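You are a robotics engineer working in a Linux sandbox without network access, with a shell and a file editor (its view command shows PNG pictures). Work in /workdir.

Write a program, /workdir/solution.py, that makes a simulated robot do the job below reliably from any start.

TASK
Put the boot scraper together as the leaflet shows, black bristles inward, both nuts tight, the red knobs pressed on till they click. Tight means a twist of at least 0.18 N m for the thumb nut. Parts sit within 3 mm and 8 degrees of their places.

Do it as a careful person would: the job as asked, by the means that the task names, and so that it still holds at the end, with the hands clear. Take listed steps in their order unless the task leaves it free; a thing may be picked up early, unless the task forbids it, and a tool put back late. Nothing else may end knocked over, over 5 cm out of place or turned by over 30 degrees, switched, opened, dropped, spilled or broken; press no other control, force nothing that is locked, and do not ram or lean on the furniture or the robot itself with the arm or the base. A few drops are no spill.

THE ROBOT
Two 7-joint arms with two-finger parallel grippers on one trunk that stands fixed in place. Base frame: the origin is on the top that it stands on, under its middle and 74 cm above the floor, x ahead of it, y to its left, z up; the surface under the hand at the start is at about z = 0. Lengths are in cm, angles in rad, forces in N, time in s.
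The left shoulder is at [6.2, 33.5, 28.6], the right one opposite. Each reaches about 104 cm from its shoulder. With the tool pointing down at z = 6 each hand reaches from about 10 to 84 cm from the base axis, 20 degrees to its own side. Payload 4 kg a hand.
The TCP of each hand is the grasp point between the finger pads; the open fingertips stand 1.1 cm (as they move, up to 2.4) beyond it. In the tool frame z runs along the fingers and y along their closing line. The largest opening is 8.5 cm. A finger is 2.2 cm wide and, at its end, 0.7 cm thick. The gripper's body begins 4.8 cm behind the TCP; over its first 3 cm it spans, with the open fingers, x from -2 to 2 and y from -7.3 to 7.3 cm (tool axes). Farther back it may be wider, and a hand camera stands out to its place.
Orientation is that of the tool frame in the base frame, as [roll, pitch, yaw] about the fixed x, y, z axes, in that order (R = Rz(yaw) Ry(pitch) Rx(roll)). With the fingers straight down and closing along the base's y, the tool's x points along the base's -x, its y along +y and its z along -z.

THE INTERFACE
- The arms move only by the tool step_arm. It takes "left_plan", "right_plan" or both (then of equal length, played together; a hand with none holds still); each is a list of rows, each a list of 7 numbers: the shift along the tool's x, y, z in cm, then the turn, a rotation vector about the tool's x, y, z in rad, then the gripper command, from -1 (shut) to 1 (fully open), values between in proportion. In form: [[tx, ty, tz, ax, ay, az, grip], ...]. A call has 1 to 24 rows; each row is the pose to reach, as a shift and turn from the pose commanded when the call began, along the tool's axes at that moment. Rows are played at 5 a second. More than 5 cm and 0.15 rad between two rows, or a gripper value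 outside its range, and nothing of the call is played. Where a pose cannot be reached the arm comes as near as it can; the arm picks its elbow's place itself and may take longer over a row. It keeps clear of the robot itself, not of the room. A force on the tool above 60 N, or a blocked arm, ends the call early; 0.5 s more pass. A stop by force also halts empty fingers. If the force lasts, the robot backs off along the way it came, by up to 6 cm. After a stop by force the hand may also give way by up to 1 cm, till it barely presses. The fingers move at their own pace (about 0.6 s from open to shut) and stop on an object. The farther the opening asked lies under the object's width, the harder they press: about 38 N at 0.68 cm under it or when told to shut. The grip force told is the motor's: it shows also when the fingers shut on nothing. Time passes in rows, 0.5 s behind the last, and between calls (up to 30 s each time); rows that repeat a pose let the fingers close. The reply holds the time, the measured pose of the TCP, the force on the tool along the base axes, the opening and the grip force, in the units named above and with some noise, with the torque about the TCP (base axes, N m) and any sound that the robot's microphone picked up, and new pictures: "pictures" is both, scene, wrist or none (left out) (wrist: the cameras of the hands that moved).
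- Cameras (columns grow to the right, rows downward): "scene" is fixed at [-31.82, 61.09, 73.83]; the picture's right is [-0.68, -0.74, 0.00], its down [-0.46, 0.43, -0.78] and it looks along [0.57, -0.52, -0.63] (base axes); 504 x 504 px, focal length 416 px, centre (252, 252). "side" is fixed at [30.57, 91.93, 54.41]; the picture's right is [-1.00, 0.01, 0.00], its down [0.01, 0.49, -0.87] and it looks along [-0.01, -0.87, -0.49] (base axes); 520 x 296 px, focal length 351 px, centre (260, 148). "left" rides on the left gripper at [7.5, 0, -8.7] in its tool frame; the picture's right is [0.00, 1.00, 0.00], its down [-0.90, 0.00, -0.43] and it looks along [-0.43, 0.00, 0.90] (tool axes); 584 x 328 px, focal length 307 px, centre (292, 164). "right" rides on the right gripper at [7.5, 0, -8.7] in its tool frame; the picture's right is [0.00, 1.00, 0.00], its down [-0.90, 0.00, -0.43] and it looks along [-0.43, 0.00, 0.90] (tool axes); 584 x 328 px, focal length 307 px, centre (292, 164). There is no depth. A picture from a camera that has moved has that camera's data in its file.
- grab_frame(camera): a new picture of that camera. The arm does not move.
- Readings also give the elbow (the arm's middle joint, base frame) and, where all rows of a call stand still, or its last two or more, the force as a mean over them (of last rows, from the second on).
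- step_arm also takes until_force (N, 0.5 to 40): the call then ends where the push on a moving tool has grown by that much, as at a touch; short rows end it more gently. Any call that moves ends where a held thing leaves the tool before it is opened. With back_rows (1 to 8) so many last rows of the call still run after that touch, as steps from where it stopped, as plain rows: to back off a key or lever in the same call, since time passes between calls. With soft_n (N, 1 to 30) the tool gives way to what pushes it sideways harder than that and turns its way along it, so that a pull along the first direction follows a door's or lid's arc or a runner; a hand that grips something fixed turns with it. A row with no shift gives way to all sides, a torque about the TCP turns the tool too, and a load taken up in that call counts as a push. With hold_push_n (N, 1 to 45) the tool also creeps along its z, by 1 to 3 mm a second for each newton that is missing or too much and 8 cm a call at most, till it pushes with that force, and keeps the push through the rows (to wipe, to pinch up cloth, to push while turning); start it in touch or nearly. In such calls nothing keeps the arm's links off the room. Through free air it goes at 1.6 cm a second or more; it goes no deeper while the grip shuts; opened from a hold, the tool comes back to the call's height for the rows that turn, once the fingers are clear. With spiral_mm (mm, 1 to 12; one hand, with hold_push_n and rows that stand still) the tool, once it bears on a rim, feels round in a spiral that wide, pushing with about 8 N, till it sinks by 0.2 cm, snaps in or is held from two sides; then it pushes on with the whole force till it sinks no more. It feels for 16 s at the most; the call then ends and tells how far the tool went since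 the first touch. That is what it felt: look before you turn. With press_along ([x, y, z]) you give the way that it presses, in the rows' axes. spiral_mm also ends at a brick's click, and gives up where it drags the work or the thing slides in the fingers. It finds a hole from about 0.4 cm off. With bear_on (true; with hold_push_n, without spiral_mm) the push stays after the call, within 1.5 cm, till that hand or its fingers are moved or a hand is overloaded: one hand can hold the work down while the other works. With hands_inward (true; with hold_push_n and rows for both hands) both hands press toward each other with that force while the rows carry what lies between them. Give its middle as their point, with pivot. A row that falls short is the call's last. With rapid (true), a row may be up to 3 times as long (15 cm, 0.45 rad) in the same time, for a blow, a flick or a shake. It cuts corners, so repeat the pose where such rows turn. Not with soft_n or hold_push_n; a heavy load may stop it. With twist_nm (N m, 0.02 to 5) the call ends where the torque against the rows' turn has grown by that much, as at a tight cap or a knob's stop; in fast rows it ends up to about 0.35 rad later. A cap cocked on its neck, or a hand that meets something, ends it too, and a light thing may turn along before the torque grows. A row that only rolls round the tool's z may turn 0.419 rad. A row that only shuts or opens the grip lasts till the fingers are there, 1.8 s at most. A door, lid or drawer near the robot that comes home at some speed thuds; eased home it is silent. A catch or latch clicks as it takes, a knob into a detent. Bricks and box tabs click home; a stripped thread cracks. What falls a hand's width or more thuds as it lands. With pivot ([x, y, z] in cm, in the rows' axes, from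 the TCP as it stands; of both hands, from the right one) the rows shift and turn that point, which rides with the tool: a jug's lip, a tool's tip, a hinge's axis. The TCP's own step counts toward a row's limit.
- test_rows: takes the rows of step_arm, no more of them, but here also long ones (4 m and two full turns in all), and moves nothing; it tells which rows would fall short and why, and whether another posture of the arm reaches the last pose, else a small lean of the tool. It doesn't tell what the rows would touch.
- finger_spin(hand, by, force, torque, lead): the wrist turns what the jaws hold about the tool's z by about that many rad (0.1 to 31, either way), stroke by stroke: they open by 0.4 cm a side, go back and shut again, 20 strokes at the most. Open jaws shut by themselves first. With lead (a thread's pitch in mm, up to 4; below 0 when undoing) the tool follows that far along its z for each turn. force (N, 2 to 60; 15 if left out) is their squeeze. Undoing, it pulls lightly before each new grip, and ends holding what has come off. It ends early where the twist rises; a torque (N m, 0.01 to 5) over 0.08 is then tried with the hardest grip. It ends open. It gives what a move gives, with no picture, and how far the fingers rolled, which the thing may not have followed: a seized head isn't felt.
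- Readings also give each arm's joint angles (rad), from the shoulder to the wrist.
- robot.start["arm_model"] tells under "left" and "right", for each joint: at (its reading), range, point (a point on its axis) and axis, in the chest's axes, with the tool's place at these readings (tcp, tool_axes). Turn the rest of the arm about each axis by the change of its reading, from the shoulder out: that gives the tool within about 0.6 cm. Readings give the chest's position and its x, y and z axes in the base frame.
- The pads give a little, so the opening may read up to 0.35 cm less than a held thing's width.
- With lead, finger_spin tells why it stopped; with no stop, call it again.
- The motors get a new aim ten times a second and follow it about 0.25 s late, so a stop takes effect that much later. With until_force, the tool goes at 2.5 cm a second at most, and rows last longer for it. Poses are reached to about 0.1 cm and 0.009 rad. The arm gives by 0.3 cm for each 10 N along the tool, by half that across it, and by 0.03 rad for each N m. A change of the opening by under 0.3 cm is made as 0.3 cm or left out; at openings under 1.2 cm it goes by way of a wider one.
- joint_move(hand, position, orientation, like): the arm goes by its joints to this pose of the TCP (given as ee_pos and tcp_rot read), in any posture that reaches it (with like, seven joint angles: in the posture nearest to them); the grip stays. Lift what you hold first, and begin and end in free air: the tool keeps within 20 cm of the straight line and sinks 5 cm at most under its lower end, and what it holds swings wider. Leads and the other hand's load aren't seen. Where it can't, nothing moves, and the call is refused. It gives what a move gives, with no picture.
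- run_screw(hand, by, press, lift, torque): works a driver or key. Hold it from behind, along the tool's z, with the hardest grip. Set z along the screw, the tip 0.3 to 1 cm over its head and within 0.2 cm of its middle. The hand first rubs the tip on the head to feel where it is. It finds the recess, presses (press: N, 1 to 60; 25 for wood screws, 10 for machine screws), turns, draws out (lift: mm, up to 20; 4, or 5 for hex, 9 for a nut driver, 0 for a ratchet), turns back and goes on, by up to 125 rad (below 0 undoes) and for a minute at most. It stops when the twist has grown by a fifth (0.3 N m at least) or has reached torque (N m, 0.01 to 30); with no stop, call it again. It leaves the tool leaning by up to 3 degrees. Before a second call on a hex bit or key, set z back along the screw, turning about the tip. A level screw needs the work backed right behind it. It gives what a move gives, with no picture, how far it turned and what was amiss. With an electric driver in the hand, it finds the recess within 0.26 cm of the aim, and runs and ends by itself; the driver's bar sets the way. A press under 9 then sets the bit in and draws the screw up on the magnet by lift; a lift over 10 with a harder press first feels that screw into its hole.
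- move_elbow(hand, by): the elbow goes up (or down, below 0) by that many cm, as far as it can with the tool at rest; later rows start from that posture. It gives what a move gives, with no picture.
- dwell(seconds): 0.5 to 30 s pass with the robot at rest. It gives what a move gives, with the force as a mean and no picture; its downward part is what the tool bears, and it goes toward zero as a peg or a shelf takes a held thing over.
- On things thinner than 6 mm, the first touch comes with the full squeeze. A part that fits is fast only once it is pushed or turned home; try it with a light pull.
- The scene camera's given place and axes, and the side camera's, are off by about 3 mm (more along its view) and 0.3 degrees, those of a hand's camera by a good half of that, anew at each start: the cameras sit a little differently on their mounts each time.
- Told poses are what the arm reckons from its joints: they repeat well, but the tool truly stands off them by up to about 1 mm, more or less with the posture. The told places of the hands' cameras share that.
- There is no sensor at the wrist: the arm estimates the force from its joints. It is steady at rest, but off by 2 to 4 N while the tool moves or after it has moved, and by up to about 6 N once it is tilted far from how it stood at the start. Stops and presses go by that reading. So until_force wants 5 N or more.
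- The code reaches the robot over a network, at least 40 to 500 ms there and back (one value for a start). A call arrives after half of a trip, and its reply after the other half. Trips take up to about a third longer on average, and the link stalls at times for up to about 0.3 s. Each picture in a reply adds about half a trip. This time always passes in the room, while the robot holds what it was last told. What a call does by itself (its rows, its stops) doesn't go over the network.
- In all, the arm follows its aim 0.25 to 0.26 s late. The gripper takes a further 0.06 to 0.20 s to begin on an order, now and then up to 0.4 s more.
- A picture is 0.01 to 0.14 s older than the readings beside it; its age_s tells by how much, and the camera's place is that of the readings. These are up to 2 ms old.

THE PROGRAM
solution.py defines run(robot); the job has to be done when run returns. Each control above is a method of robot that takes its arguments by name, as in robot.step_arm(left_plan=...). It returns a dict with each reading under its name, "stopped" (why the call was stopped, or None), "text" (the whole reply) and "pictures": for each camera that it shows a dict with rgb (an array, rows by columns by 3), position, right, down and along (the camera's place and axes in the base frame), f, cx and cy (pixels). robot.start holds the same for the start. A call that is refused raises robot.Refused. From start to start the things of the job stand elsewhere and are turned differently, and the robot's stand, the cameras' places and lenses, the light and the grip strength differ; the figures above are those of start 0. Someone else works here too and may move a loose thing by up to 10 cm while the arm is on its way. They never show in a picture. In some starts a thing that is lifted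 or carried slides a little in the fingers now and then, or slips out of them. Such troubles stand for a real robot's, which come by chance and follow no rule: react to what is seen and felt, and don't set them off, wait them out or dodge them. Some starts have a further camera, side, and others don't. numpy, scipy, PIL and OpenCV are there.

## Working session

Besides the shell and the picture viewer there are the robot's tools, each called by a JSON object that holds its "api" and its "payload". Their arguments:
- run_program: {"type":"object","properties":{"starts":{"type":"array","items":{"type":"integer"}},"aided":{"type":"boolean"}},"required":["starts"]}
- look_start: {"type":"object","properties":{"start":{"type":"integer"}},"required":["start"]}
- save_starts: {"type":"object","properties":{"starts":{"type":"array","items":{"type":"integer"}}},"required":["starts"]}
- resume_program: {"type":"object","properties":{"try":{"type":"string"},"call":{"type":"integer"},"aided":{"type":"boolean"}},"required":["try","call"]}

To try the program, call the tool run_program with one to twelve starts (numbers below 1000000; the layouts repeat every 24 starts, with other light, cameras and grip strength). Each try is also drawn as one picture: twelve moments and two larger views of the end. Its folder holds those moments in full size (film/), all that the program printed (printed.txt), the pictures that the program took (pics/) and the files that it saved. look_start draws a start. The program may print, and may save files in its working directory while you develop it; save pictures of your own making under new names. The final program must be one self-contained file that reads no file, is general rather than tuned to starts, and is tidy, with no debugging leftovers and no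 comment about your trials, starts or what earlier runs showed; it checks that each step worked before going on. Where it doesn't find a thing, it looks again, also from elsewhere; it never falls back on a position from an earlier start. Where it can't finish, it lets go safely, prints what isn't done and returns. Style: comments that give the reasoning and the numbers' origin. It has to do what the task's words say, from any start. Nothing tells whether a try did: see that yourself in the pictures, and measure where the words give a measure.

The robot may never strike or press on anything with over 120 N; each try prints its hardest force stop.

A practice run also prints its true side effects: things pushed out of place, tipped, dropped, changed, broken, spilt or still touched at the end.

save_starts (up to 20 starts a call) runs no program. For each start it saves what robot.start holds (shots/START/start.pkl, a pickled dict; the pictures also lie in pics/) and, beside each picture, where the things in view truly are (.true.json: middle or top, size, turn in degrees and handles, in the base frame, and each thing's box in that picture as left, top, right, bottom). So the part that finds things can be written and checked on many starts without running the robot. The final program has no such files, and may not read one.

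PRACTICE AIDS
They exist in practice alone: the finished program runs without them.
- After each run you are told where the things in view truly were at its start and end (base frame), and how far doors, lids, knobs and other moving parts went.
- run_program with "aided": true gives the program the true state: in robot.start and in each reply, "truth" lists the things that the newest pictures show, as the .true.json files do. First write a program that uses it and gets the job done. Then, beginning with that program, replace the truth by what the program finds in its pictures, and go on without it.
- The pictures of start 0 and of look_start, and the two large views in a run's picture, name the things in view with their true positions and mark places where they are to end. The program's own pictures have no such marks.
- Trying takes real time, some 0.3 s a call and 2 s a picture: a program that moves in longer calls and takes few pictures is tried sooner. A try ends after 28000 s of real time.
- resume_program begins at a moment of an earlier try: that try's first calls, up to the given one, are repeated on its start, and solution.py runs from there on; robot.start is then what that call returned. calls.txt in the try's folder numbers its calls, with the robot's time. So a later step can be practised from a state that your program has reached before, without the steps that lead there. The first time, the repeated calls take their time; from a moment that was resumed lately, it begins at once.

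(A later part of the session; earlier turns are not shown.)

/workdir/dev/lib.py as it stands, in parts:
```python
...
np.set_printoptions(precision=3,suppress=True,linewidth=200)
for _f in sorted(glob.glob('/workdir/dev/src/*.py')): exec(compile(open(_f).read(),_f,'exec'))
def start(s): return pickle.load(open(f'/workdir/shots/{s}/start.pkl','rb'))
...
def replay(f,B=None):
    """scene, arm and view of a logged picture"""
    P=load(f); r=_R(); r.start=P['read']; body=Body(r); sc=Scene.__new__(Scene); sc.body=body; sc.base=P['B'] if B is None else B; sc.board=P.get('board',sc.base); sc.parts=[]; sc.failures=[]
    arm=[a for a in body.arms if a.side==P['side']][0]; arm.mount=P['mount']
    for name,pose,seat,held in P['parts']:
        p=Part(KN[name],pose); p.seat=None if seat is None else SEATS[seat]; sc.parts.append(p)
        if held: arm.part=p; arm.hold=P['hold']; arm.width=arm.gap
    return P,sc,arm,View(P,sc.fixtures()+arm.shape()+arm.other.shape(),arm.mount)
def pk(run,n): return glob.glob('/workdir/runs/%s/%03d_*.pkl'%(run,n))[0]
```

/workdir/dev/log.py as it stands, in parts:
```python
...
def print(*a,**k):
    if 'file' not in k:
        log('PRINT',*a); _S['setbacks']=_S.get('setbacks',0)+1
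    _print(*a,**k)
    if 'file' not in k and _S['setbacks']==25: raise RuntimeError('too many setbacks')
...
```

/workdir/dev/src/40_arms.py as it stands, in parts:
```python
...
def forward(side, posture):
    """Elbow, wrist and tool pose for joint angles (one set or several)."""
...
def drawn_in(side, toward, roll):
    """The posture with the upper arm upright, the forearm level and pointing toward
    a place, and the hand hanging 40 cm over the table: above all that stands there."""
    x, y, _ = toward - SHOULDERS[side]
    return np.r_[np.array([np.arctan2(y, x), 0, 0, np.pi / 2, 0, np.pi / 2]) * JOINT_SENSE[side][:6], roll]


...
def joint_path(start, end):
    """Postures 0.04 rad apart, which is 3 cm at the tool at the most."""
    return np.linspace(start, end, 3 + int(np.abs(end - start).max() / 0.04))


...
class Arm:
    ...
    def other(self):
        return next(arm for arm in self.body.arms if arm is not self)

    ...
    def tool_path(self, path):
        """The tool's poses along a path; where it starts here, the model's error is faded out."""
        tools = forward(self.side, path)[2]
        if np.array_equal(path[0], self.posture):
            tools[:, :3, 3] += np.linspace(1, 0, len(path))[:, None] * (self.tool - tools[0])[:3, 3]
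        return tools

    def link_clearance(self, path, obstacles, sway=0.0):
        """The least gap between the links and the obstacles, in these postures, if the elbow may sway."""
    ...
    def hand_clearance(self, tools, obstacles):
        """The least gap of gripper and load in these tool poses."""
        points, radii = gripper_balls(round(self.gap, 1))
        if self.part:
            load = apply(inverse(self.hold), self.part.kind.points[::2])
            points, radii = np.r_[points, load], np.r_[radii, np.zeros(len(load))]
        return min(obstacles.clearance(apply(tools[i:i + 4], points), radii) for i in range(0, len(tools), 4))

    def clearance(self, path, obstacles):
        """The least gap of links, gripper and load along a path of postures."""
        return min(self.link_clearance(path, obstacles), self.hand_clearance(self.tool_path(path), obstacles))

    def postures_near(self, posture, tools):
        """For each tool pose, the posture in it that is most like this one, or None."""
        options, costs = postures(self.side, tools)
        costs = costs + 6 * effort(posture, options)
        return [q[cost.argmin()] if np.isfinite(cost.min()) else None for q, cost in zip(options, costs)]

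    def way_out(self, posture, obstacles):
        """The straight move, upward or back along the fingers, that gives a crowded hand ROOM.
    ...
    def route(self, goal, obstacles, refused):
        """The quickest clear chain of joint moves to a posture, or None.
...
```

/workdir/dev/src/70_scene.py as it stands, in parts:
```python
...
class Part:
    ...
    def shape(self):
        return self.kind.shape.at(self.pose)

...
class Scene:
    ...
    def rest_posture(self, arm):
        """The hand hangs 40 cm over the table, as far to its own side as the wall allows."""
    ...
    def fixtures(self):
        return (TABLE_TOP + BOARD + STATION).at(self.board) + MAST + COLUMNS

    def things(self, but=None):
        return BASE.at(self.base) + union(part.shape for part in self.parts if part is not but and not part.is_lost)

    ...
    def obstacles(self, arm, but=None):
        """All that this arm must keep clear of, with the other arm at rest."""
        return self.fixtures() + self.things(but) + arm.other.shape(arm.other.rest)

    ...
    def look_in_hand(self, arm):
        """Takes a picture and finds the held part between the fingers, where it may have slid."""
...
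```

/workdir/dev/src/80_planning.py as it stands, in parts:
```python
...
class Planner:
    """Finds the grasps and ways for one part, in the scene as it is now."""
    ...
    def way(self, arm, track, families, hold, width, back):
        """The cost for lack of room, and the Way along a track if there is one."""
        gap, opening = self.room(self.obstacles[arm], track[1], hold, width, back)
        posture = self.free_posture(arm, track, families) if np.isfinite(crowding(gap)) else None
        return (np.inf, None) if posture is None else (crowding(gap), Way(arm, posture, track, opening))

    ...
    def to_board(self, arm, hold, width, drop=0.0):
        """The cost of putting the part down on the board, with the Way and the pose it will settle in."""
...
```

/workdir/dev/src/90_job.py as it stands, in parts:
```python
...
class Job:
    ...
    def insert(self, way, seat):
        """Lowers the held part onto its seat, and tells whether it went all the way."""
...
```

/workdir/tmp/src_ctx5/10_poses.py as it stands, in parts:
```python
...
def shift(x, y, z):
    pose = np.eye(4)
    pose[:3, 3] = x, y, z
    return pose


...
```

```bash
cd /workdir; awk '$1>=1275 && $1<=1367' runs/019_start1/log.txt | cut -c1-200 | tail -52
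```

```text
1281.4       step_ l 2 {} [63.34 -3.47 17.48] F [ 1.5 -0.3  0.6] Mz 0.2 gap 4.03 el [37. 18. 52.] 
1284.3       step_ l 7 {'until_force': 20} [63.27 -3.42 22.84] F [ 1.1  0.2 -1.5] Mz -0.17 gap 4.03 el [37. 18. 53.] 
1284.3     view 124_fit
1288.2       joint l 0 {'dq': 0.03} [57.84 -2.6  26.21] F [-0.7  0.2 -1.6] Mz 0.2 gap 4.03 el [16. 13. 64.] 
1288.2     view 125_confirm
1288.2    base_in -> [ 0.03 -0.08 -0.01  0.15  0.16  0.13] cpu 0.1
1288.2    confirm [-0.06  0.05 -0.    1.82  1.03 -0.02] True 2
1288.2    confirm -> True red knob err [-0.06  0.04 -0.03] tilt 0/0 cpu 0.5
1288.2 press 
1290.2       step_ l 2 {} [57.86 -2.6  26.21] F [-0.7  0.4 -1.6] Mz 0.19 gap 0.00 el [16. 13. 64.] 
1293.9       joint l 0 {'dq': 0.05} [63.18 -3.98 22.89] F [-1.6  0.1 -1.3] Mz 0.22 gap 0.00 el [37. 13. 48.] 
1293.9     view 126_press
1293.9    base_in -> [ 0.06 -0.13  0.02  0.17 -0.04 -0.11] cpu 0.0
1297.8       step_ l 13 {'until_force': 8.0} [63.19 -4.2  18.93] F [-0.4  1.2  0.5] Mz 0.16 gap 0.00 el [37. 13. 49.] stopped in row 13 (left hand): the force on the tool changed by as much as was ask
1300.0       step_ l 8 {'hold_push_n': 20} [63.19 -4.19 18.9 ] F [-4.4  3.5 20.1] Mz 0.17 gap 0.00 el [36. 13. 50.] 
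1302.2       step_ l 8 {'hold_push_n': 30} [63.2  -4.19 18.88] F [-7.8  5.8 30.6] Mz 0.18 gap 0.00 el [36. 13. 50.] 
1304.4       step_ l 8 {'hold_push_n': 38} [63.19 -4.17 18.77] F [-10.8   7.6  38.3] Mz 0.16 gap 0.00 el [36. 13. 50.] heard: snap
1305.5       step_ l 2 {} [63.25 -4.14 22.39] F [-1.2 -0.6 -0.8] Mz 0.01 gap 0.00 el [38. 12. 46.] 
1305.5    press ->  cpu 0.2
1305.5 examine red knob at [-20.5 -41.5   1.1] tilt 2
1309.9       joint l 0 {'dq': 0.1} [14.08  2.65 39.74] F [ 1.7 -0.9  0.2] Mz 0.23 gap 0.00 el [ 6. 33. 71.] 
1312.3       joint l 0 {'dq': 0.01} [10.63 11.62 10.91] F [-1.7 -0.8 -0.6] Mz -0.04 gap 0.00 el [11. 14. 66.] 
1312.3     view 127_examine
1315.2       joint l 0 {'dq': 0.03} [14.13  2.66 39.75] F [0.8 0.5 1. ] Mz 0.02 gap 0.00 el [ 6. 33. 71.] 
1320.1       joint l 0 {'dq': 0.1} [ 1.18 14.57 40.28] F [-1.6  1.7  0.4] Mz 0.07 gap 0.00 el [-13.  37.  66.] 
1326.2       joint l 0 {'dq': 0.31} [-17.17  11.81  39.72] F [ 1.9 -1.2  0.8] Mz 0.19 gap 0.00 el [ 6. 33. 71.] 
1328.8       joint l 0 {'dq': 0.01} [ 1.2  14.53  8.23] F [-1.4  1.   1.3] Mz 0.03 gap 0.00 el [-15.  14.  60.] 
1328.8     view 128_examine
1328.8    examine -> red knob at [-20.5 -41.6   0.9] tilt 1 err [-0.04 -0.02 -0.15] tilt 1/0 cpu 1.2
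1328.8 take red knob right slant 1 open +1.4 hold [-0.    0.    2.82]
1331.1       step_ r 2 {} [ 37.53 -27.46  40.03] F [0.  0.4 1.1] Mz -0.15 gap 4.01 el [  6. -33.  71.] 
1331.1    take SETBACK no clear way for the left arm
1331.1    move SETBACK no clear way for the left arm
1331.1 PRINT Setback: no clear way for the left arm.
1331.1 examine red knob at [-20.5 -41.6   0.9] tilt 1
1334.3       joint l 0 {'dq': 0.09} [-17.08  11.71  39.76] F [ 1.2  0.3 -0.6] Mz 0.23 gap 0.00 el [ 6. 33. 71.] 
1340.4       joint l 0 {'dq': 0.11} [ 1.16 14.54 40.23] F [-0.1  2.   0.2] Mz -0.13 gap 0.00 el [-13.  37.  66.] 
1345.2       joint l 0 {'dq': 0.18} [14.05  2.64 39.68] F [-0.2 -0.1  1.5] Mz 0.17 gap 0.00 el [ 6. 33. 71.] 
1347.7       joint l 0 {'dq': 0.0} [10.55 11.66 10.78] F [-0.3  0.1  0. ] Mz 0.18 gap 0.00 el [11. 14. 66.] 
1347.7     view 129_examine
1350.6       joint l 0 {'dq': 0.03} [14.1   2.57 39.74] F [-0.6 -0.6  0.7] Mz 0.26 gap 0.00 el [ 6. 33. 71.] 
1355.4       joint l 0 {'dq': 0.11} [ 1.11 14.62 40.13] F [-1.3  0.4  0.4] Mz 0.13 gap 0.00 el [-13.  37.  66.] 
1361.6       joint l 0 {'dq': 0.26} [-17.21  11.85  39.72] F [ 1.8 -1.3  1.7] Mz 0.15 gap 0.00 el [ 6. 33. 71.] 
1364.2       joint l 0 {'dq': 0.0} [ 1.15 14.58  8.15] F [-2.5  0.5  1.4] Mz 0.26 gap 0.00 el [-15.  14.  60.] 
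1364.2     view 130_examine
1364.2    examine -> red knob at [-20.6 -41.6   1. ] tilt 1 err [-0.05 -0.01 -0.14] tilt 1/0 cpu 1.3
1364.2 take red knob right slant 1 open +1.4 hold [-0.    0.    2.82]
1366.2       step_ r 2 {} [ 37.53 -27.46  40.03] F [0.2 0.2 0.9] Mz -0.14 gap 4.01 el [  6. -33.  71.] 
1366.2    take SETBACK no clear way for the left arm
1366.2    move SETBACK no clear way for the left arm
1366.2 PRINT Setback: no clear way for the left arm.
1366.2 examine red knob at [-20.6 -41.6   1. ] tilt 1
```

View /workdir/runs/019_start1/film.png

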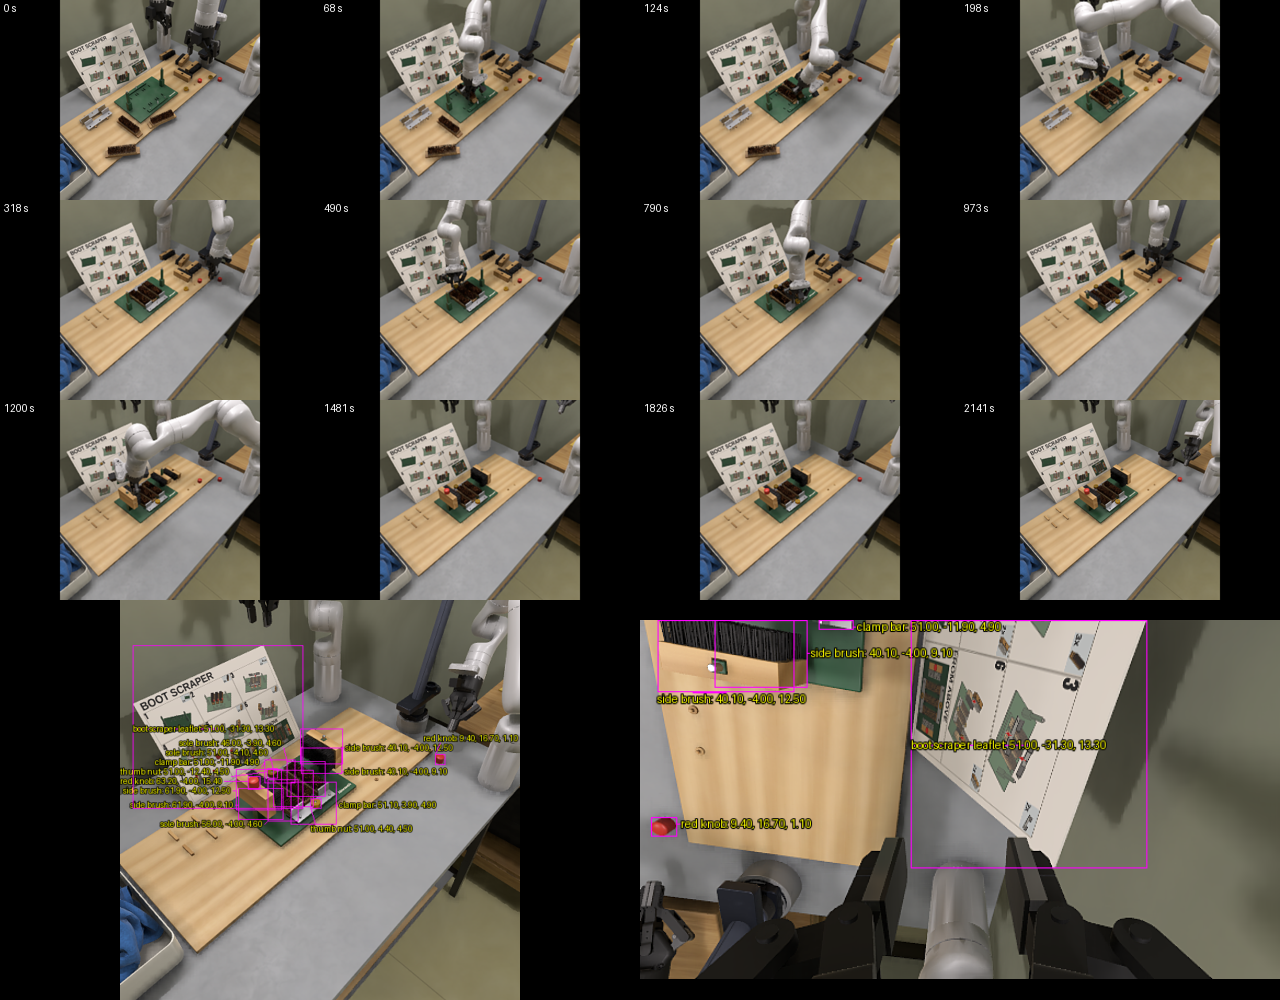

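```bash
cd /workdir; export OMP_NUM_THREADS=1; cat > tmp/r2.py <<'E'
import sys,time; sys.path.insert(0,'/workdir/dev')
from lib import *
P,sc,arm,v=replay(pk('019_start1',128))
for a in sc.body.arms: a.rest=sc.rest_posture(a)
print('now',arm.posture,'rest',arm.rest)
obs=sc.fixtures()+sc.things()+arm.other.shape()
t0=time.time(); print(arm.route(arm.rest,obs,[]),time.time()-t0)
P,sc,arm,v=replay(pk('019_start1',98))
for a in sc.body.arms: a.rest=sc.rest_posture(a)
arm.first_hold=P['first']
try: sc.view=lambda a:v; sc.look_in_hand(arm)
except Setback as e: print(e)
obs=sc.obstacles(arm,arm.part)
dep,g=arm.way_out(arm.posture,obs); print('now',arm.posture,'dep',dep,g,arm.clearance(arm.posture[None],obs))
arm.posture=dep; arm.tool=forward('left',dep)[2]
for i in range(4):
    c,(way,settled)=Planner(sc,arm.part).to_board(arm,arm.hold,arm.width)
    entry,gap=arm.way_out(way.posture,obs); t0=time.time(); r=arm.route(entry,obs,[])
    print(round(c,1),way.start[:3,3],way.posture,gap,r and len(r),time.time()-t0); sc.failures.append((arm.side,way.tool))
    if not r:
        for end in (arm.posture,entry):
            above=np.array([shift(0,0,h) for h in (5,12,22,32)])@arm.tool_path(end[None])
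            ns=[p for p in arm.postures_near(end,above) if p is not None]+[drawn_in(arm.side,forward(arm.side,end)[1],end[6])]
            for n in ns:
                path=joint_path(end,n); print('    ',n,forward('left',n)[2][:3,3].round(),'node %.1f link %.1f hand %.1f'%(arm.clearance(n[None],obs),arm.link_clearance(path,obs),arm.hand_clearance(arm.tool_path(path),obs)))
E
python3 tmp/r2.py; cat runs/019_*/log.txt | grep "SETBACK" | grep -v " move SETBACK" | sed 's/^ *[0-9.]* *//' | sort | uniq -c | sort -rn
```

```text
now [ 2.393  0.74  -0.002  2.147  0.398  1.058 -2.618] rest [-1.047  0.014  0.     1.548 -0.     1.58   0.   ]
None 0.16153812408447266
a side brush has slid in the fingers
now [ 1.264  1.065 -0.014  0.764 -0.264  1.602 -1.276] dep [ 1.256  1.013  0.     0.789 -0.272  1.632 -1.266] 0.8567145349233307 0.4706213642306638
2.0 [ 25.477 -13.04   10.418] [ 0.992  0.79  -0.     1.419 -0.319  1.154 -0.817] 1.5 None 0.049477338790893555
     [ 1.256  0.984 -0.     0.691 -0.276  1.755 -1.301] [ 16. -24.  20.] node 0.3 link 0.3 hand 1.6
     [ 1.21   0.991 -0.222  0.462 -0.124  1.962 -1.423] [ 16. -24.  27.] node 0.3 link 0.6 hand 0.1
     [ 1.256  0.     0.     1.571  0.     1.571 -1.266] [16.  3. 40.] node 3.0 link 0.6 hand 1.6
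     [ 0.992  0.724  0.     1.368 -0.306  1.265 -0.856] [ 25. -13.  15.] node 2.3 link 2.3 hand 3.0
     [ 0.992  0.652  0.     1.262 -0.294  1.436 -0.909] [ 25. -13.  22.] node 2.3 link 1.6 hand 3.0
     [ 0.846  0.613 -0.301  1.03  -0.142  1.683 -1.102] [ 25. -13.  32.] node 2.6 link 0.4 hand 2.0
     [ 0.992  0.     0.     1.571  0.     1.571 -0.817] [23.  7. 40.] node 3.0 link 3.0 hand 3.0
2.0 [24.899 -6.321 10.418] [ 1.01   0.747  0.     1.513 -0.17   1.202 -0.387] 1.5 None 0.03862404823303223
     [ 1.256  0.984 -0.     0.691 -0.276  1.755 -1.301] [ 16. -24.  20.] node 0.3 link 0.3 hand 1.6
     [ 1.21   0.991 -0.222  0.462 -0.124  1.962 -1.423] [ 16. -24.  27.] node 0.3 link 0.6 hand 0.1
     [ 1.256  0.     0.     1.571  0.     1.571 -1.266] [16.  3. 40.] node 3.0 link 0.6 hand 1.6
     [ 1.01   0.677  0.     1.462 -0.164  1.322 -0.408] [25. -6. 15.] node 3.0 link 3.0 hand 3.0
     [ 1.01   0.599  0.     1.358 -0.159  1.501 -0.438] [25. -6. 22.] node 3.0 link 3.0 hand 3.0
     [ 0.836  0.554 -0.327  1.135 -0.03   1.769 -0.608] [25. -6. 32.] node 3.0 link 2.2 hand 3.0
     [ 1.01   0.     0.     1.571  0.     1.571 -0.387] [23.  6. 40.] node 3.0 link 3.0 hand 3.0
2.1 [ 26.996 -11.647  10.418] [1.21  0.872 0.    1.241 0.128 1.361 0.325] 1.5 1 0.06572818756103516
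2.1 [ 22.477 -13.041  10.418] [ 1.039  0.76   0.     1.485 -0.337  1.108 -0.843] 1.5 None 0.0480954647064209
     [ 1.256  0.984 -0.     0.691 -0.276  1.755 -1.301] [ 16. -24.  20.] node 0.3 link 0.3 hand 1.6
     [ 1.21   0.991 -0.222  0.462 -0.124  1.962 -1.423] [ 16. -24.  27.] node 0.3 link 0.6 hand 0.1
     [ 1.256  0.     0.     1.571  0.     1.571 -1.266] [16.  3. 40.] node 3.0 link 0.6 hand 1.6
     [ 1.039  0.691 -0.     1.434 -0.32   1.221 -0.885] [ 22. -13.  15.] node 2.8 link 2.8 hand 3.0
     [ 1.039  0.615  0.     1.329 -0.305  1.393 -0.943] [ 22. -13.  22.] node 2.8 link 2.1 hand 3.0
     [ 0.874  0.571 -0.318  1.104 -0.15   1.637 -1.144] [ 22. -13.  32.] node 2.8 link 0.9 hand 2.6
     [ 0.928  0.589 -0.283  0.743 -0.181  1.964 -1.222] [ 22. -13.  42.] node 3.0 link -0.6 hand -0.3
     [ 1.039  0.     0.     1.571  0.     1.571 -0.843] [22.  6. 40.] node 3.0 link 3.0 hand 3.0
     24 take SETBACK no clear way for the left arm
      5 take SETBACK something has been moved
      3 tighten SETBACK a nut doesn't get tight
      3 take SETBACK a side brush has slid in the fingers
      3 put_down SETBACK no clear way for the left arm
      2 take SETBACK the fingers didn't shut on the thumb nut
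      2 take SETBACK a thumb nut slipped from the fingers
      2 take SETBACK a side brush slipped from the fingers
      1 take SETBACK the fingers didn't shut on the sole brush
      1 take SETBACK a sole brush is caught
      1 take SETBACK a sole brush has slid in the fingers
```

```bash
cd /workdir && wc -l dev/src/*.py && cat dev/src/40_arms.py
```

```text
    23 dev/src/00_head.py
    98 dev/src/10_poses.py
   167 dev/src/20_shapes.py
   111 dev/src/30_models.py
   367 dev/src/40_arms.py
   302 dev/src/50_vision.py
   182 dev/src/60_parts.py
   338 dev/src/70_scene.py
   296 dev/src/80_planning.py
   332 dev/src/90_job.py
  2216 total

# ------------------------------------------------------------------- arms
# Each arm is a shoulder, an elbow and a wrist joined by straight links. Lengths,
# ranges and the joints' senses are those of the robot's arm model.

UPPER_ARM, FOREARM, HAND = 42.08, 31.43, 30.95
JOINT_LOW = np.array([-3.054, -2.199, -3.054, 0.035, -3.054, -2.042, -3.054])
JOINT_HIGH = np.array([3.054, 2.199, 3.054, 2.531, 3.054, 2.042, 3.054])
JOINT_SENSE = {'left': np.array([-1, 1, 1, 1, 1, 1, 1]), 'right': np.array([1, 1, -1, 1, -1, 1, -1])}
SWIVELS = np.linspace(-1.2, 1.2, 13)  # the elbow's turn about the shoulder-wrist line; 0 is up
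LINK_RADIUS, WRIST_RADIUS = 4.8, 5.5
ROW_SHIFT, ROW_TURN, ROWS = 4.0, 0.13, 24  # a little under the limits of step_arm
ROOM = 1.5  # kept free round the arm in joint moves, which are fast and don't stop at a touch
SWAY = 7.0  # in straight moves the arm picks its elbow's place itself, up to so far from the plan


class Setback(Exception):
    """A step went wrong, and may be tried again after a new look."""


class NoWay(Setback):
    """No clear path leads there; nothing has been disturbed."""


class Slipped(Setback):
    """The held part has left the fingers."""


def forward(side, posture):
    """Elbow, wrist and tool pose for joint angles (one set or several)."""
    q = np.moveaxis(np.asarray(posture) * JOINT_SENSE[side], -1, 0)
    upper = turn(Z, q[0]) @ turn(Y, q[1]) @ turn(Z, q[2])
    fore = upper @ turn(Y, q[3])
    tool = fore @ turn(Z, q[4]) @ turn(Y, q[5]) @ turn(Z, q[6] + np.pi)
    elbow = SHOULDERS[side] + UPPER_ARM * upper[..., :3, 2]
    wrist = elbow + FOREARM * fore[..., :3, 2]
    tool[..., :3, 3] = wrist + HAND * tool[..., :3, 2]
    return elbow, wrist, tool


def ball_joint(matrix):
    """Both sets of z-y-z angles that give these rotations."""
    first = np.arctan2(matrix[..., 1, 2], matrix[..., 0, 2])
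    bend = np.arccos(np.clip(matrix[..., 2, 2], -1, 1))
    last = np.arctan2(matrix[..., 2, 1], -matrix[..., 2, 0])
    return (np.stack([first, bend, last], -1),
            np.stack([first - np.copysign(np.pi, first), -bend, last - np.copysign(np.pi, last)], -1))


def postures(side, tools):
    """For each tool pose, all postures that reach it and how awkward each is.

    Like all costs in planning, the awkwardness is the joint travel in rad that is
    worth avoiding it. It is infinite out of reach. Column k is the same family of
    postures for every pose, so it follows the arm along a short path.
    """
    reach = tools[:, :3, 3] - HAND * tools[:, :3, 2] - SHOULDERS[side]
    span, line = length(reach)[:, None, None], unit(reach)[:, None]
    cosine = (span ** 2 + UPPER_ARM ** 2 - FOREARM ** 2) / (2 * span * UPPER_ARM)
    up = unit(Z - line * line[..., 2:])
    out = np.cos(SWIVELS)[:, None] * up + np.sin(SWIVELS)[:, None] * np.cross(line, up)
    upper = np.minimum(cosine, 1) * line + np.sqrt(np.maximum(1 - cosine ** 2, 0)) * out
    fore = unit(reach[:, None] - UPPER_ARM * upper)
    hinge = np.cross(out, line)
    upper_axes = np.stack([np.cross(hinge, upper), hinge, upper], -1)
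    fore_axes = np.stack([np.cross(hinge, fore), hinge, fore], -1)
    wrist_axes = np.swapaxes(fore_axes, -1, -2) @ (tools[:, None, :3, :3] * [-1, -1, 1])
    bend = angle_between(upper, fore)[..., None]
    q = np.concatenate([np.concatenate([shoulder, bend, wrist], -1)
                        for shoulder in ball_joint(upper_axes) for wrist in ball_joint(wrist_axes)], 1)
    q *= JOINT_SENSE[side]
    room = np.minimum(q - JOINT_LOW, JOINT_HIGH - q)
    cost = (2 * np.tile(SWIVELS, 4) ** 2 + 12 * np.sum(np.maximum(0.45 - room, 0) ** 2, -1)
            + 0.3 * (q[..., 2] ** 2 + q[..., 4] ** 2))
    # The real links have small offsets, so stay 0.07 rad inside the ranges, and keep the elbow bent.
    return q, np.where((room.min(-1) > 0.07) & (q[..., 3] > 0.25), cost, np.inf)


def drawn_in(side, toward, roll):
    """The posture with the upper arm upright, the forearm level and pointing toward
    a place, and the hand hanging 40 cm over the table: above all that stands there."""
    x, y, _ = toward - SHOULDERS[side]
    return np.r_[np.array([np.arctan2(y, x), 0, 0, np.pi / 2, 0, np.pi / 2]) * JOINT_SENSE[side][:6], roll]


def effort(start, end):
    """The cost of a joint move: a fixed part, and the angle of its busiest joint."""
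    return 1.0 + np.abs(end - start).max(-1)


def joint_path(start, end):
    """Postures 0.04 rad apart, which is 3 cm at the tool at the most."""
    return np.linspace(start, end, 3 + int(np.abs(end - start).max() / 0.04))


def along_line(start, end, count):
    """So many poses, evenly from one pose to another, both included."""
    part = np.linspace(0, 1, count)
    poses = start @ turn(rotation_vector(inverse(start) @ end), part)
    poses[:, :3, 3] = start[:3, 3] + part[:, None] * (end - start)[:3, 3]
    return poses


class Arm:
    """One arm: its last readings, its clearances and its moves."""

    def __init__(self, body, side):
        self.body, self.side = body, side
        self.opening = OPEN   # as commanded; `gap` is as measured
        self.part = None      # the part that it holds,
        self.hold = None      # the tool's pose in that part's frame,
        self.first_hold = None  # the same as it was taken, or after it last slid,
        self.width = None     # and the gap that was read as the fingers shut on it
        self.mount = np.eye(4)  # the hand camera's true place, seen from its told place
        self.rest = None      # the posture in which it waits for the other arm
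        self.read(body.robot.start)

    def read(self, reply):
        self.tool = shift(*reply[self.side + '_ee_pos'])
        self.tool[:3, :3] = Rotation.from_euler('xyz', reply[self.side + '_tcp_rot']).as_matrix()
        self.posture = np.array(reply[self.side + '_joint angles'], float)
        self.force = np.array(reply[self.side + '_ft_force'], float)
        self.gap = float(np.clip(reply[self.side + '_finger_gap'], 0, OPEN))

    @property
    def other(self):
        return next(arm for arm in self.body.arms if arm is not self)

    @property
    def elbow(self):
        return forward(self.side, self.posture)[0]

    @property
    def grip(self):
        return self.opening / OPEN * 2 - 1

    @property
    def is_resting(self):
        (elbow, wrist, tool), (rest_elbow, rest_wrist, rest_tool) = (forward(self.side, q) for q in (self.posture, self.rest))
        return length([elbow - rest_elbow, wrist - rest_wrist, (tool - rest_tool)[:3, 3]]).max() < 4

    def reluctance(self, place):
        """The cost of using this arm there: it may be far off, and the other must make way."""
        return 0.12 * length(place - SHOULDERS[self.side]) + (0 if self.other.is_resting else 3)

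    def shape(self, posture=None):
        """The arm as an obstacle, as it stands or in another posture."""
        elbow, wrist, tool = forward(self.side, self.posture if posture is None else posture)
        if posture is None:
            tool = self.tool
        joints = [SHOULDERS[self.side], elbow, wrist, apply(tool, -26 * Z)]
        links = [rod(ROBOT, WRIST_RADIUS, a - 4 * unit(b - a), b + 4 * unit(b - a))
                 for a, b in zip(joints, joints[1:])]
        return union(links) + (fingers(self.gap) + WRIST_BODY).at(tool)

    def tool_path(self, path):
        """The tool's poses along a path; where it starts here, the model's error is faded out."""
        tools = forward(self.side, path)[2]
        if np.array_equal(path[0], self.posture):
            tools[:, :3, 3] += np.linspace(1, 0, len(path))[:, None] * (self.tool - tools[0])[:3, 3]
        return tools

    def link_clearance(self, path, obstacles, sway=0.0):
        """The least gap between the links and the obstacles, in these postures, if the elbow may sway."""
        elbow, wrist, _ = forward(self.side, path)
        # The first 15 cm of the upper arm are left out: they touch the arm's own column.
        upper, fore = spaced(0.4, 1, 0.1), spaced(0.85, 0, 0.13)
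        points = ([SHOULDERS[self.side] + t * (elbow - SHOULDERS[self.side]) for t in upper]
                  + [wrist + t * (elbow - wrist) for t in fore])
        radii = np.r_[LINK_RADIUS + sway * np.r_[upper, fore[:-1]], WRIST_RADIUS]
        return obstacles.clearance(np.stack(points, -2), radii)

    def hand_clearance(self, tools, obstacles):
        """The least gap of gripper and load in these tool poses."""
        points, radii = gripper_balls(round(self.gap, 1))
        if self.part:
            load = apply(inverse(self.hold), self.part.kind.points[::2])
            points, radii = np.r_[points, load], np.r_[radii, np.zeros(len(load))]
        return min(obstacles.clearance(apply(tools[i:i + 4], points), radii) for i in range(0, len(tools), 4))

    def clearance(self, path, obstacles):
        """The least gap of links, gripper and load along a path of postures."""
        return min(self.link_clearance(path, obstacles), self.hand_clearance(self.tool_path(path), obstacles))

    def postures_near(self, posture, tools):
        """For each tool pose, the posture in it that is most like this one, or None."""
        options, costs = postures(self.side, tools)
        costs = costs + 6 * effort(posture, options)
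        return [q[cost.argmin()] if np.isfinite(cost.min()) else None for q, cost in zip(options, costs)]

    def way_out(self, posture, obstacles):
        """The straight move, upward or back along the fingers, that gives a crowded hand ROOM.
        Returned are the posture at its end and the least gap on the way."""
        tool = self.tool_path(posture[None])[0]
        if self.hand_clearance(tool[None], obstacles) >= ROOM:
            return posture, ROOM
        back, ways = -tool[:3, 2], [(-np.inf, posture, -np.inf)]
        for direction in (Z, back, Z + back, *(2 * Z + aside for aside in apply(turn(Z, circle(6)), X))):
            tools, least = np.array([shift(*unit(direction) * d) for d in range(1, 21)]) @ tool, ROOM
            for count, (pose, option) in enumerate(zip(tools, self.postures_near(posture, tools))):
                if option is None or np.abs(option - posture).max() > 1:
                    break
                gap = self.hand_clearance(pose[None], obstacles)
                least = min(least, gap)
                if gap >= ROOM:
                    ways.append((20 * min(least, 0.6) - count, option, least))
                    break
        return max(ways, key=lambda way: way[0])[1:]

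    def route(self, goal, obstacles, refused):
        """The quickest clear chain of joint moves to a posture, or None.

        Besides going straight, the arm may rise before it sets off, come down from
        above, or draw itself in as at rest and swing round.
        """
        nodes = [self.posture, goal]
        for end in nodes[:2]:
            above = np.array([shift(0, 0, rise) for rise in (5, 12, 22, 32)]) @ self.tool_path(end[None])
            nodes += [posture for posture in self.postures_near(end, above) if posture is not None]
            nodes.append(drawn_in(self.side, forward(self.side, end)[1], end[6]))
        first_gap = min(ROOM, self.clearance(self.posture[None], obstacles))

        def is_clear(i, j):
            """An arm that is still short of room has 0.2 rad in which to gain it."""
            path = joint_path(nodes[i], nodes[j])
            early = min(5, len(path) - 1) if i == 0 else 0
            return (not any(np.abs(path - middle).max(1).min() < 0.15 for middle in refused)
                    and self.clearance(path[:early + 1], obstacles) >= first_gap - 0.3
                    and self.clearance(path[early:], obstacles) >= ROOM - 0.3)

        def price(i, j):
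            """A load is best carried a short way, and low."""
            places = forward(self.side, joint_path(nodes[i], nodes[j]))[2][:, :3, 3]
            return effort(nodes[i], nodes[j]) + (0.05 * length(np.diff(places, axis=0)).sum() if self.part else 0)

        queue, reached = [(0.0, [0])], set()
        while queue:
            cost, chain = heapq.heappop(queue)
            last = chain[-1]
            if last in reached or (last != 0 and not is_clear(chain[-2], last)):
                continue
            if last == 1:
                return [step for i, j in zip(chain, chain[1:]) for step in self.legs(nodes[i], nodes[j])]
            reached.add(last)
            for i in set(range(len(nodes))) - reached:
                heapq.heappush(queue, (cost + price(last, i), chain + [i]))
        return None

    def legs(self, start, end):
        """A joint move, halved till joint_move takes it as it is: it won't stray
        20 cm from the straight line, nor sink 5 cm under its ends."""
        places = forward(self.side, joint_path(start, end))[2][:, :3, 3]
        stray = length(places[:, None] - np.linspace(places[0], places[-1], 20)).min(1).max()
        if stray < 15 and places[:, 2].min() > places[[0, -1], 2].min() - 3:
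            return [end]
        return self.legs(start, (start + end) / 2) + self.legs((start + end) / 2, end)

    def swing(self, posture, obstacles):
        """Goes to a posture by joint moves through free air."""
        refused = []
        while len(refused) < 4 and (chain := self.route(posture, obstacles, refused)):
            try:
                for step in chain:
                    tool = forward(self.side, step)[2]
                    reply = self.body.call(
                        'joint_move', hand=self.side, position=tool[:3, 3].tolist(), like=step.tolist(),
                        orientation=Rotation.from_matrix(tool[:3, :3]).as_euler('xyz').tolist())
                    self.check_load()
                    if reply['stopped']:
                        raise Setback('the arm was stopped on its way: ' + reply['stopped'])
                return
            except NoWay:
                refused.append((self.posture + step) / 2)
        raise NoWay('no clear way for the %s arm' % self.side)

    def travel(self, posture, obstacles):
        """Goes to a posture. Where an end is crowded, the hand leaves it or comes to it
        straight and slowly, ready to stop at a touch."""
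        def creep(goal):
            if self.slide(forward(self.side, goal)[2], until_force=15):
                raise Setback('the %s hand met something on its way' % self.side)

        entry, gap = self.way_out(posture, obstacles)
        if gap < 0.1:
            raise NoWay('no room for the %s hand' % self.side)
        departure = self.way_out(self.posture, obstacles)[0]
        if departure is not self.posture:
            creep(departure)
        self.swing(entry, obstacles)
        if entry is not posture:
            creep(posture)

    def check_load(self):
        if self.part:
            self.part.pose = self.tool @ inverse(self.hold)
            if self.gap < max(self.width - 1.0, self.width / 3):
                part, self.part = self.part, None
                part.is_lost = True
                raise Slipped('a %s slipped from the fingers' % part.kind.name)

    def rows(self, poses):
        """Rows of step_arm for these tool poses."""
        steps = inverse(self.tool) @ np.array(poses)
        return np.c_[steps[:, :3, 3], rotation_vector(steps), np.full(len(steps), self.grip)].round(5).tolist()

    def play(self, rows, **options):
        """One call of step_arm; tells why it stopped, if it did."""
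        reply = self.body.call('step_arm', **{self.side + '_plan': rows}, **options)
        self.check_load()
        if 'blocked' in (reply['stopped'] or ''):
            raise Setback('the %s arm was blocked' % self.side)
        return reply['stopped']

    def stay(self, count, **options):
        """So many rows without a move, for the fingers or for a push."""
        return self.play(self.rows([self.tool] * count), **options)

    def roll_to(self, goal, **options):
        """Only rolls about the tool's z, to the roll of a pose; tells why it stopped, if it did.
        The elbow swings along, the more so the faster; at one pace both ways it doesn't wander off."""
        angles = spaced(0, rotation_vector(inverse(self.tool) @ goal)[2] or 0.001, 0.15)[1:]
        return self.play([[0, 0, 0, 0, 0, float(angle), self.grip] for angle in angles], **options)

    def slide(self, goal, step=ROW_SHIFT, **options):
        """Goes straight to a tool pose; tells why it stopped, if it did."""
        while True:
            rows = max(length((goal - self.tool)[:3, 3]) / step,
                       length(rotation_vector(inverse(self.tool) @ goal)) / ROW_TURN)
            poses = along_line(self.tool, goal, int(rows) + 2)[1:]
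            stopped = self.play(self.rows(poses[:ROWS]), **options)
            if stopped or len(poses) <= ROWS:
                return stopped
            if length((poses[ROWS - 1] - self.tool)[:3, 3]) > 2:
                raise Setback('the %s arm fell short' % self.side)

    def can_slide(self, *goals):
        reply = self.body.robot.test_rows(**{self.side + '_plan': self.rows(goals)})
        return 'fall short' not in reply['text']

    def open_to(self, opening):
        self.opening = float(np.clip(opening, 0, OPEN))
        self.stay(2)

    def let_go(self, opening):
        self.part = None
        self.open_to(opening)


class Body:
    """The robot: both arms, kept up to date with every reply."""

    def __init__(self, robot):
        self.robot = robot
        self.reply = robot.start
        self.arms = [Arm(self, side) for side in SHOULDERS]
        self.clicks = 0  # how many have been heard

    def call(self, name, **arguments):
        try:
            self.reply = getattr(self.robot, name)(**arguments)
        except self.robot.Refused as refusal:
            raise NoWay('the robot refused a move (%s)' % refusal) from None
        self.clicks += bool(re.search('heard:.*(snap|click)', self.reply['text']))
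        for arm in self.arms:
            arm.read(self.reply)
        return self.reply
```

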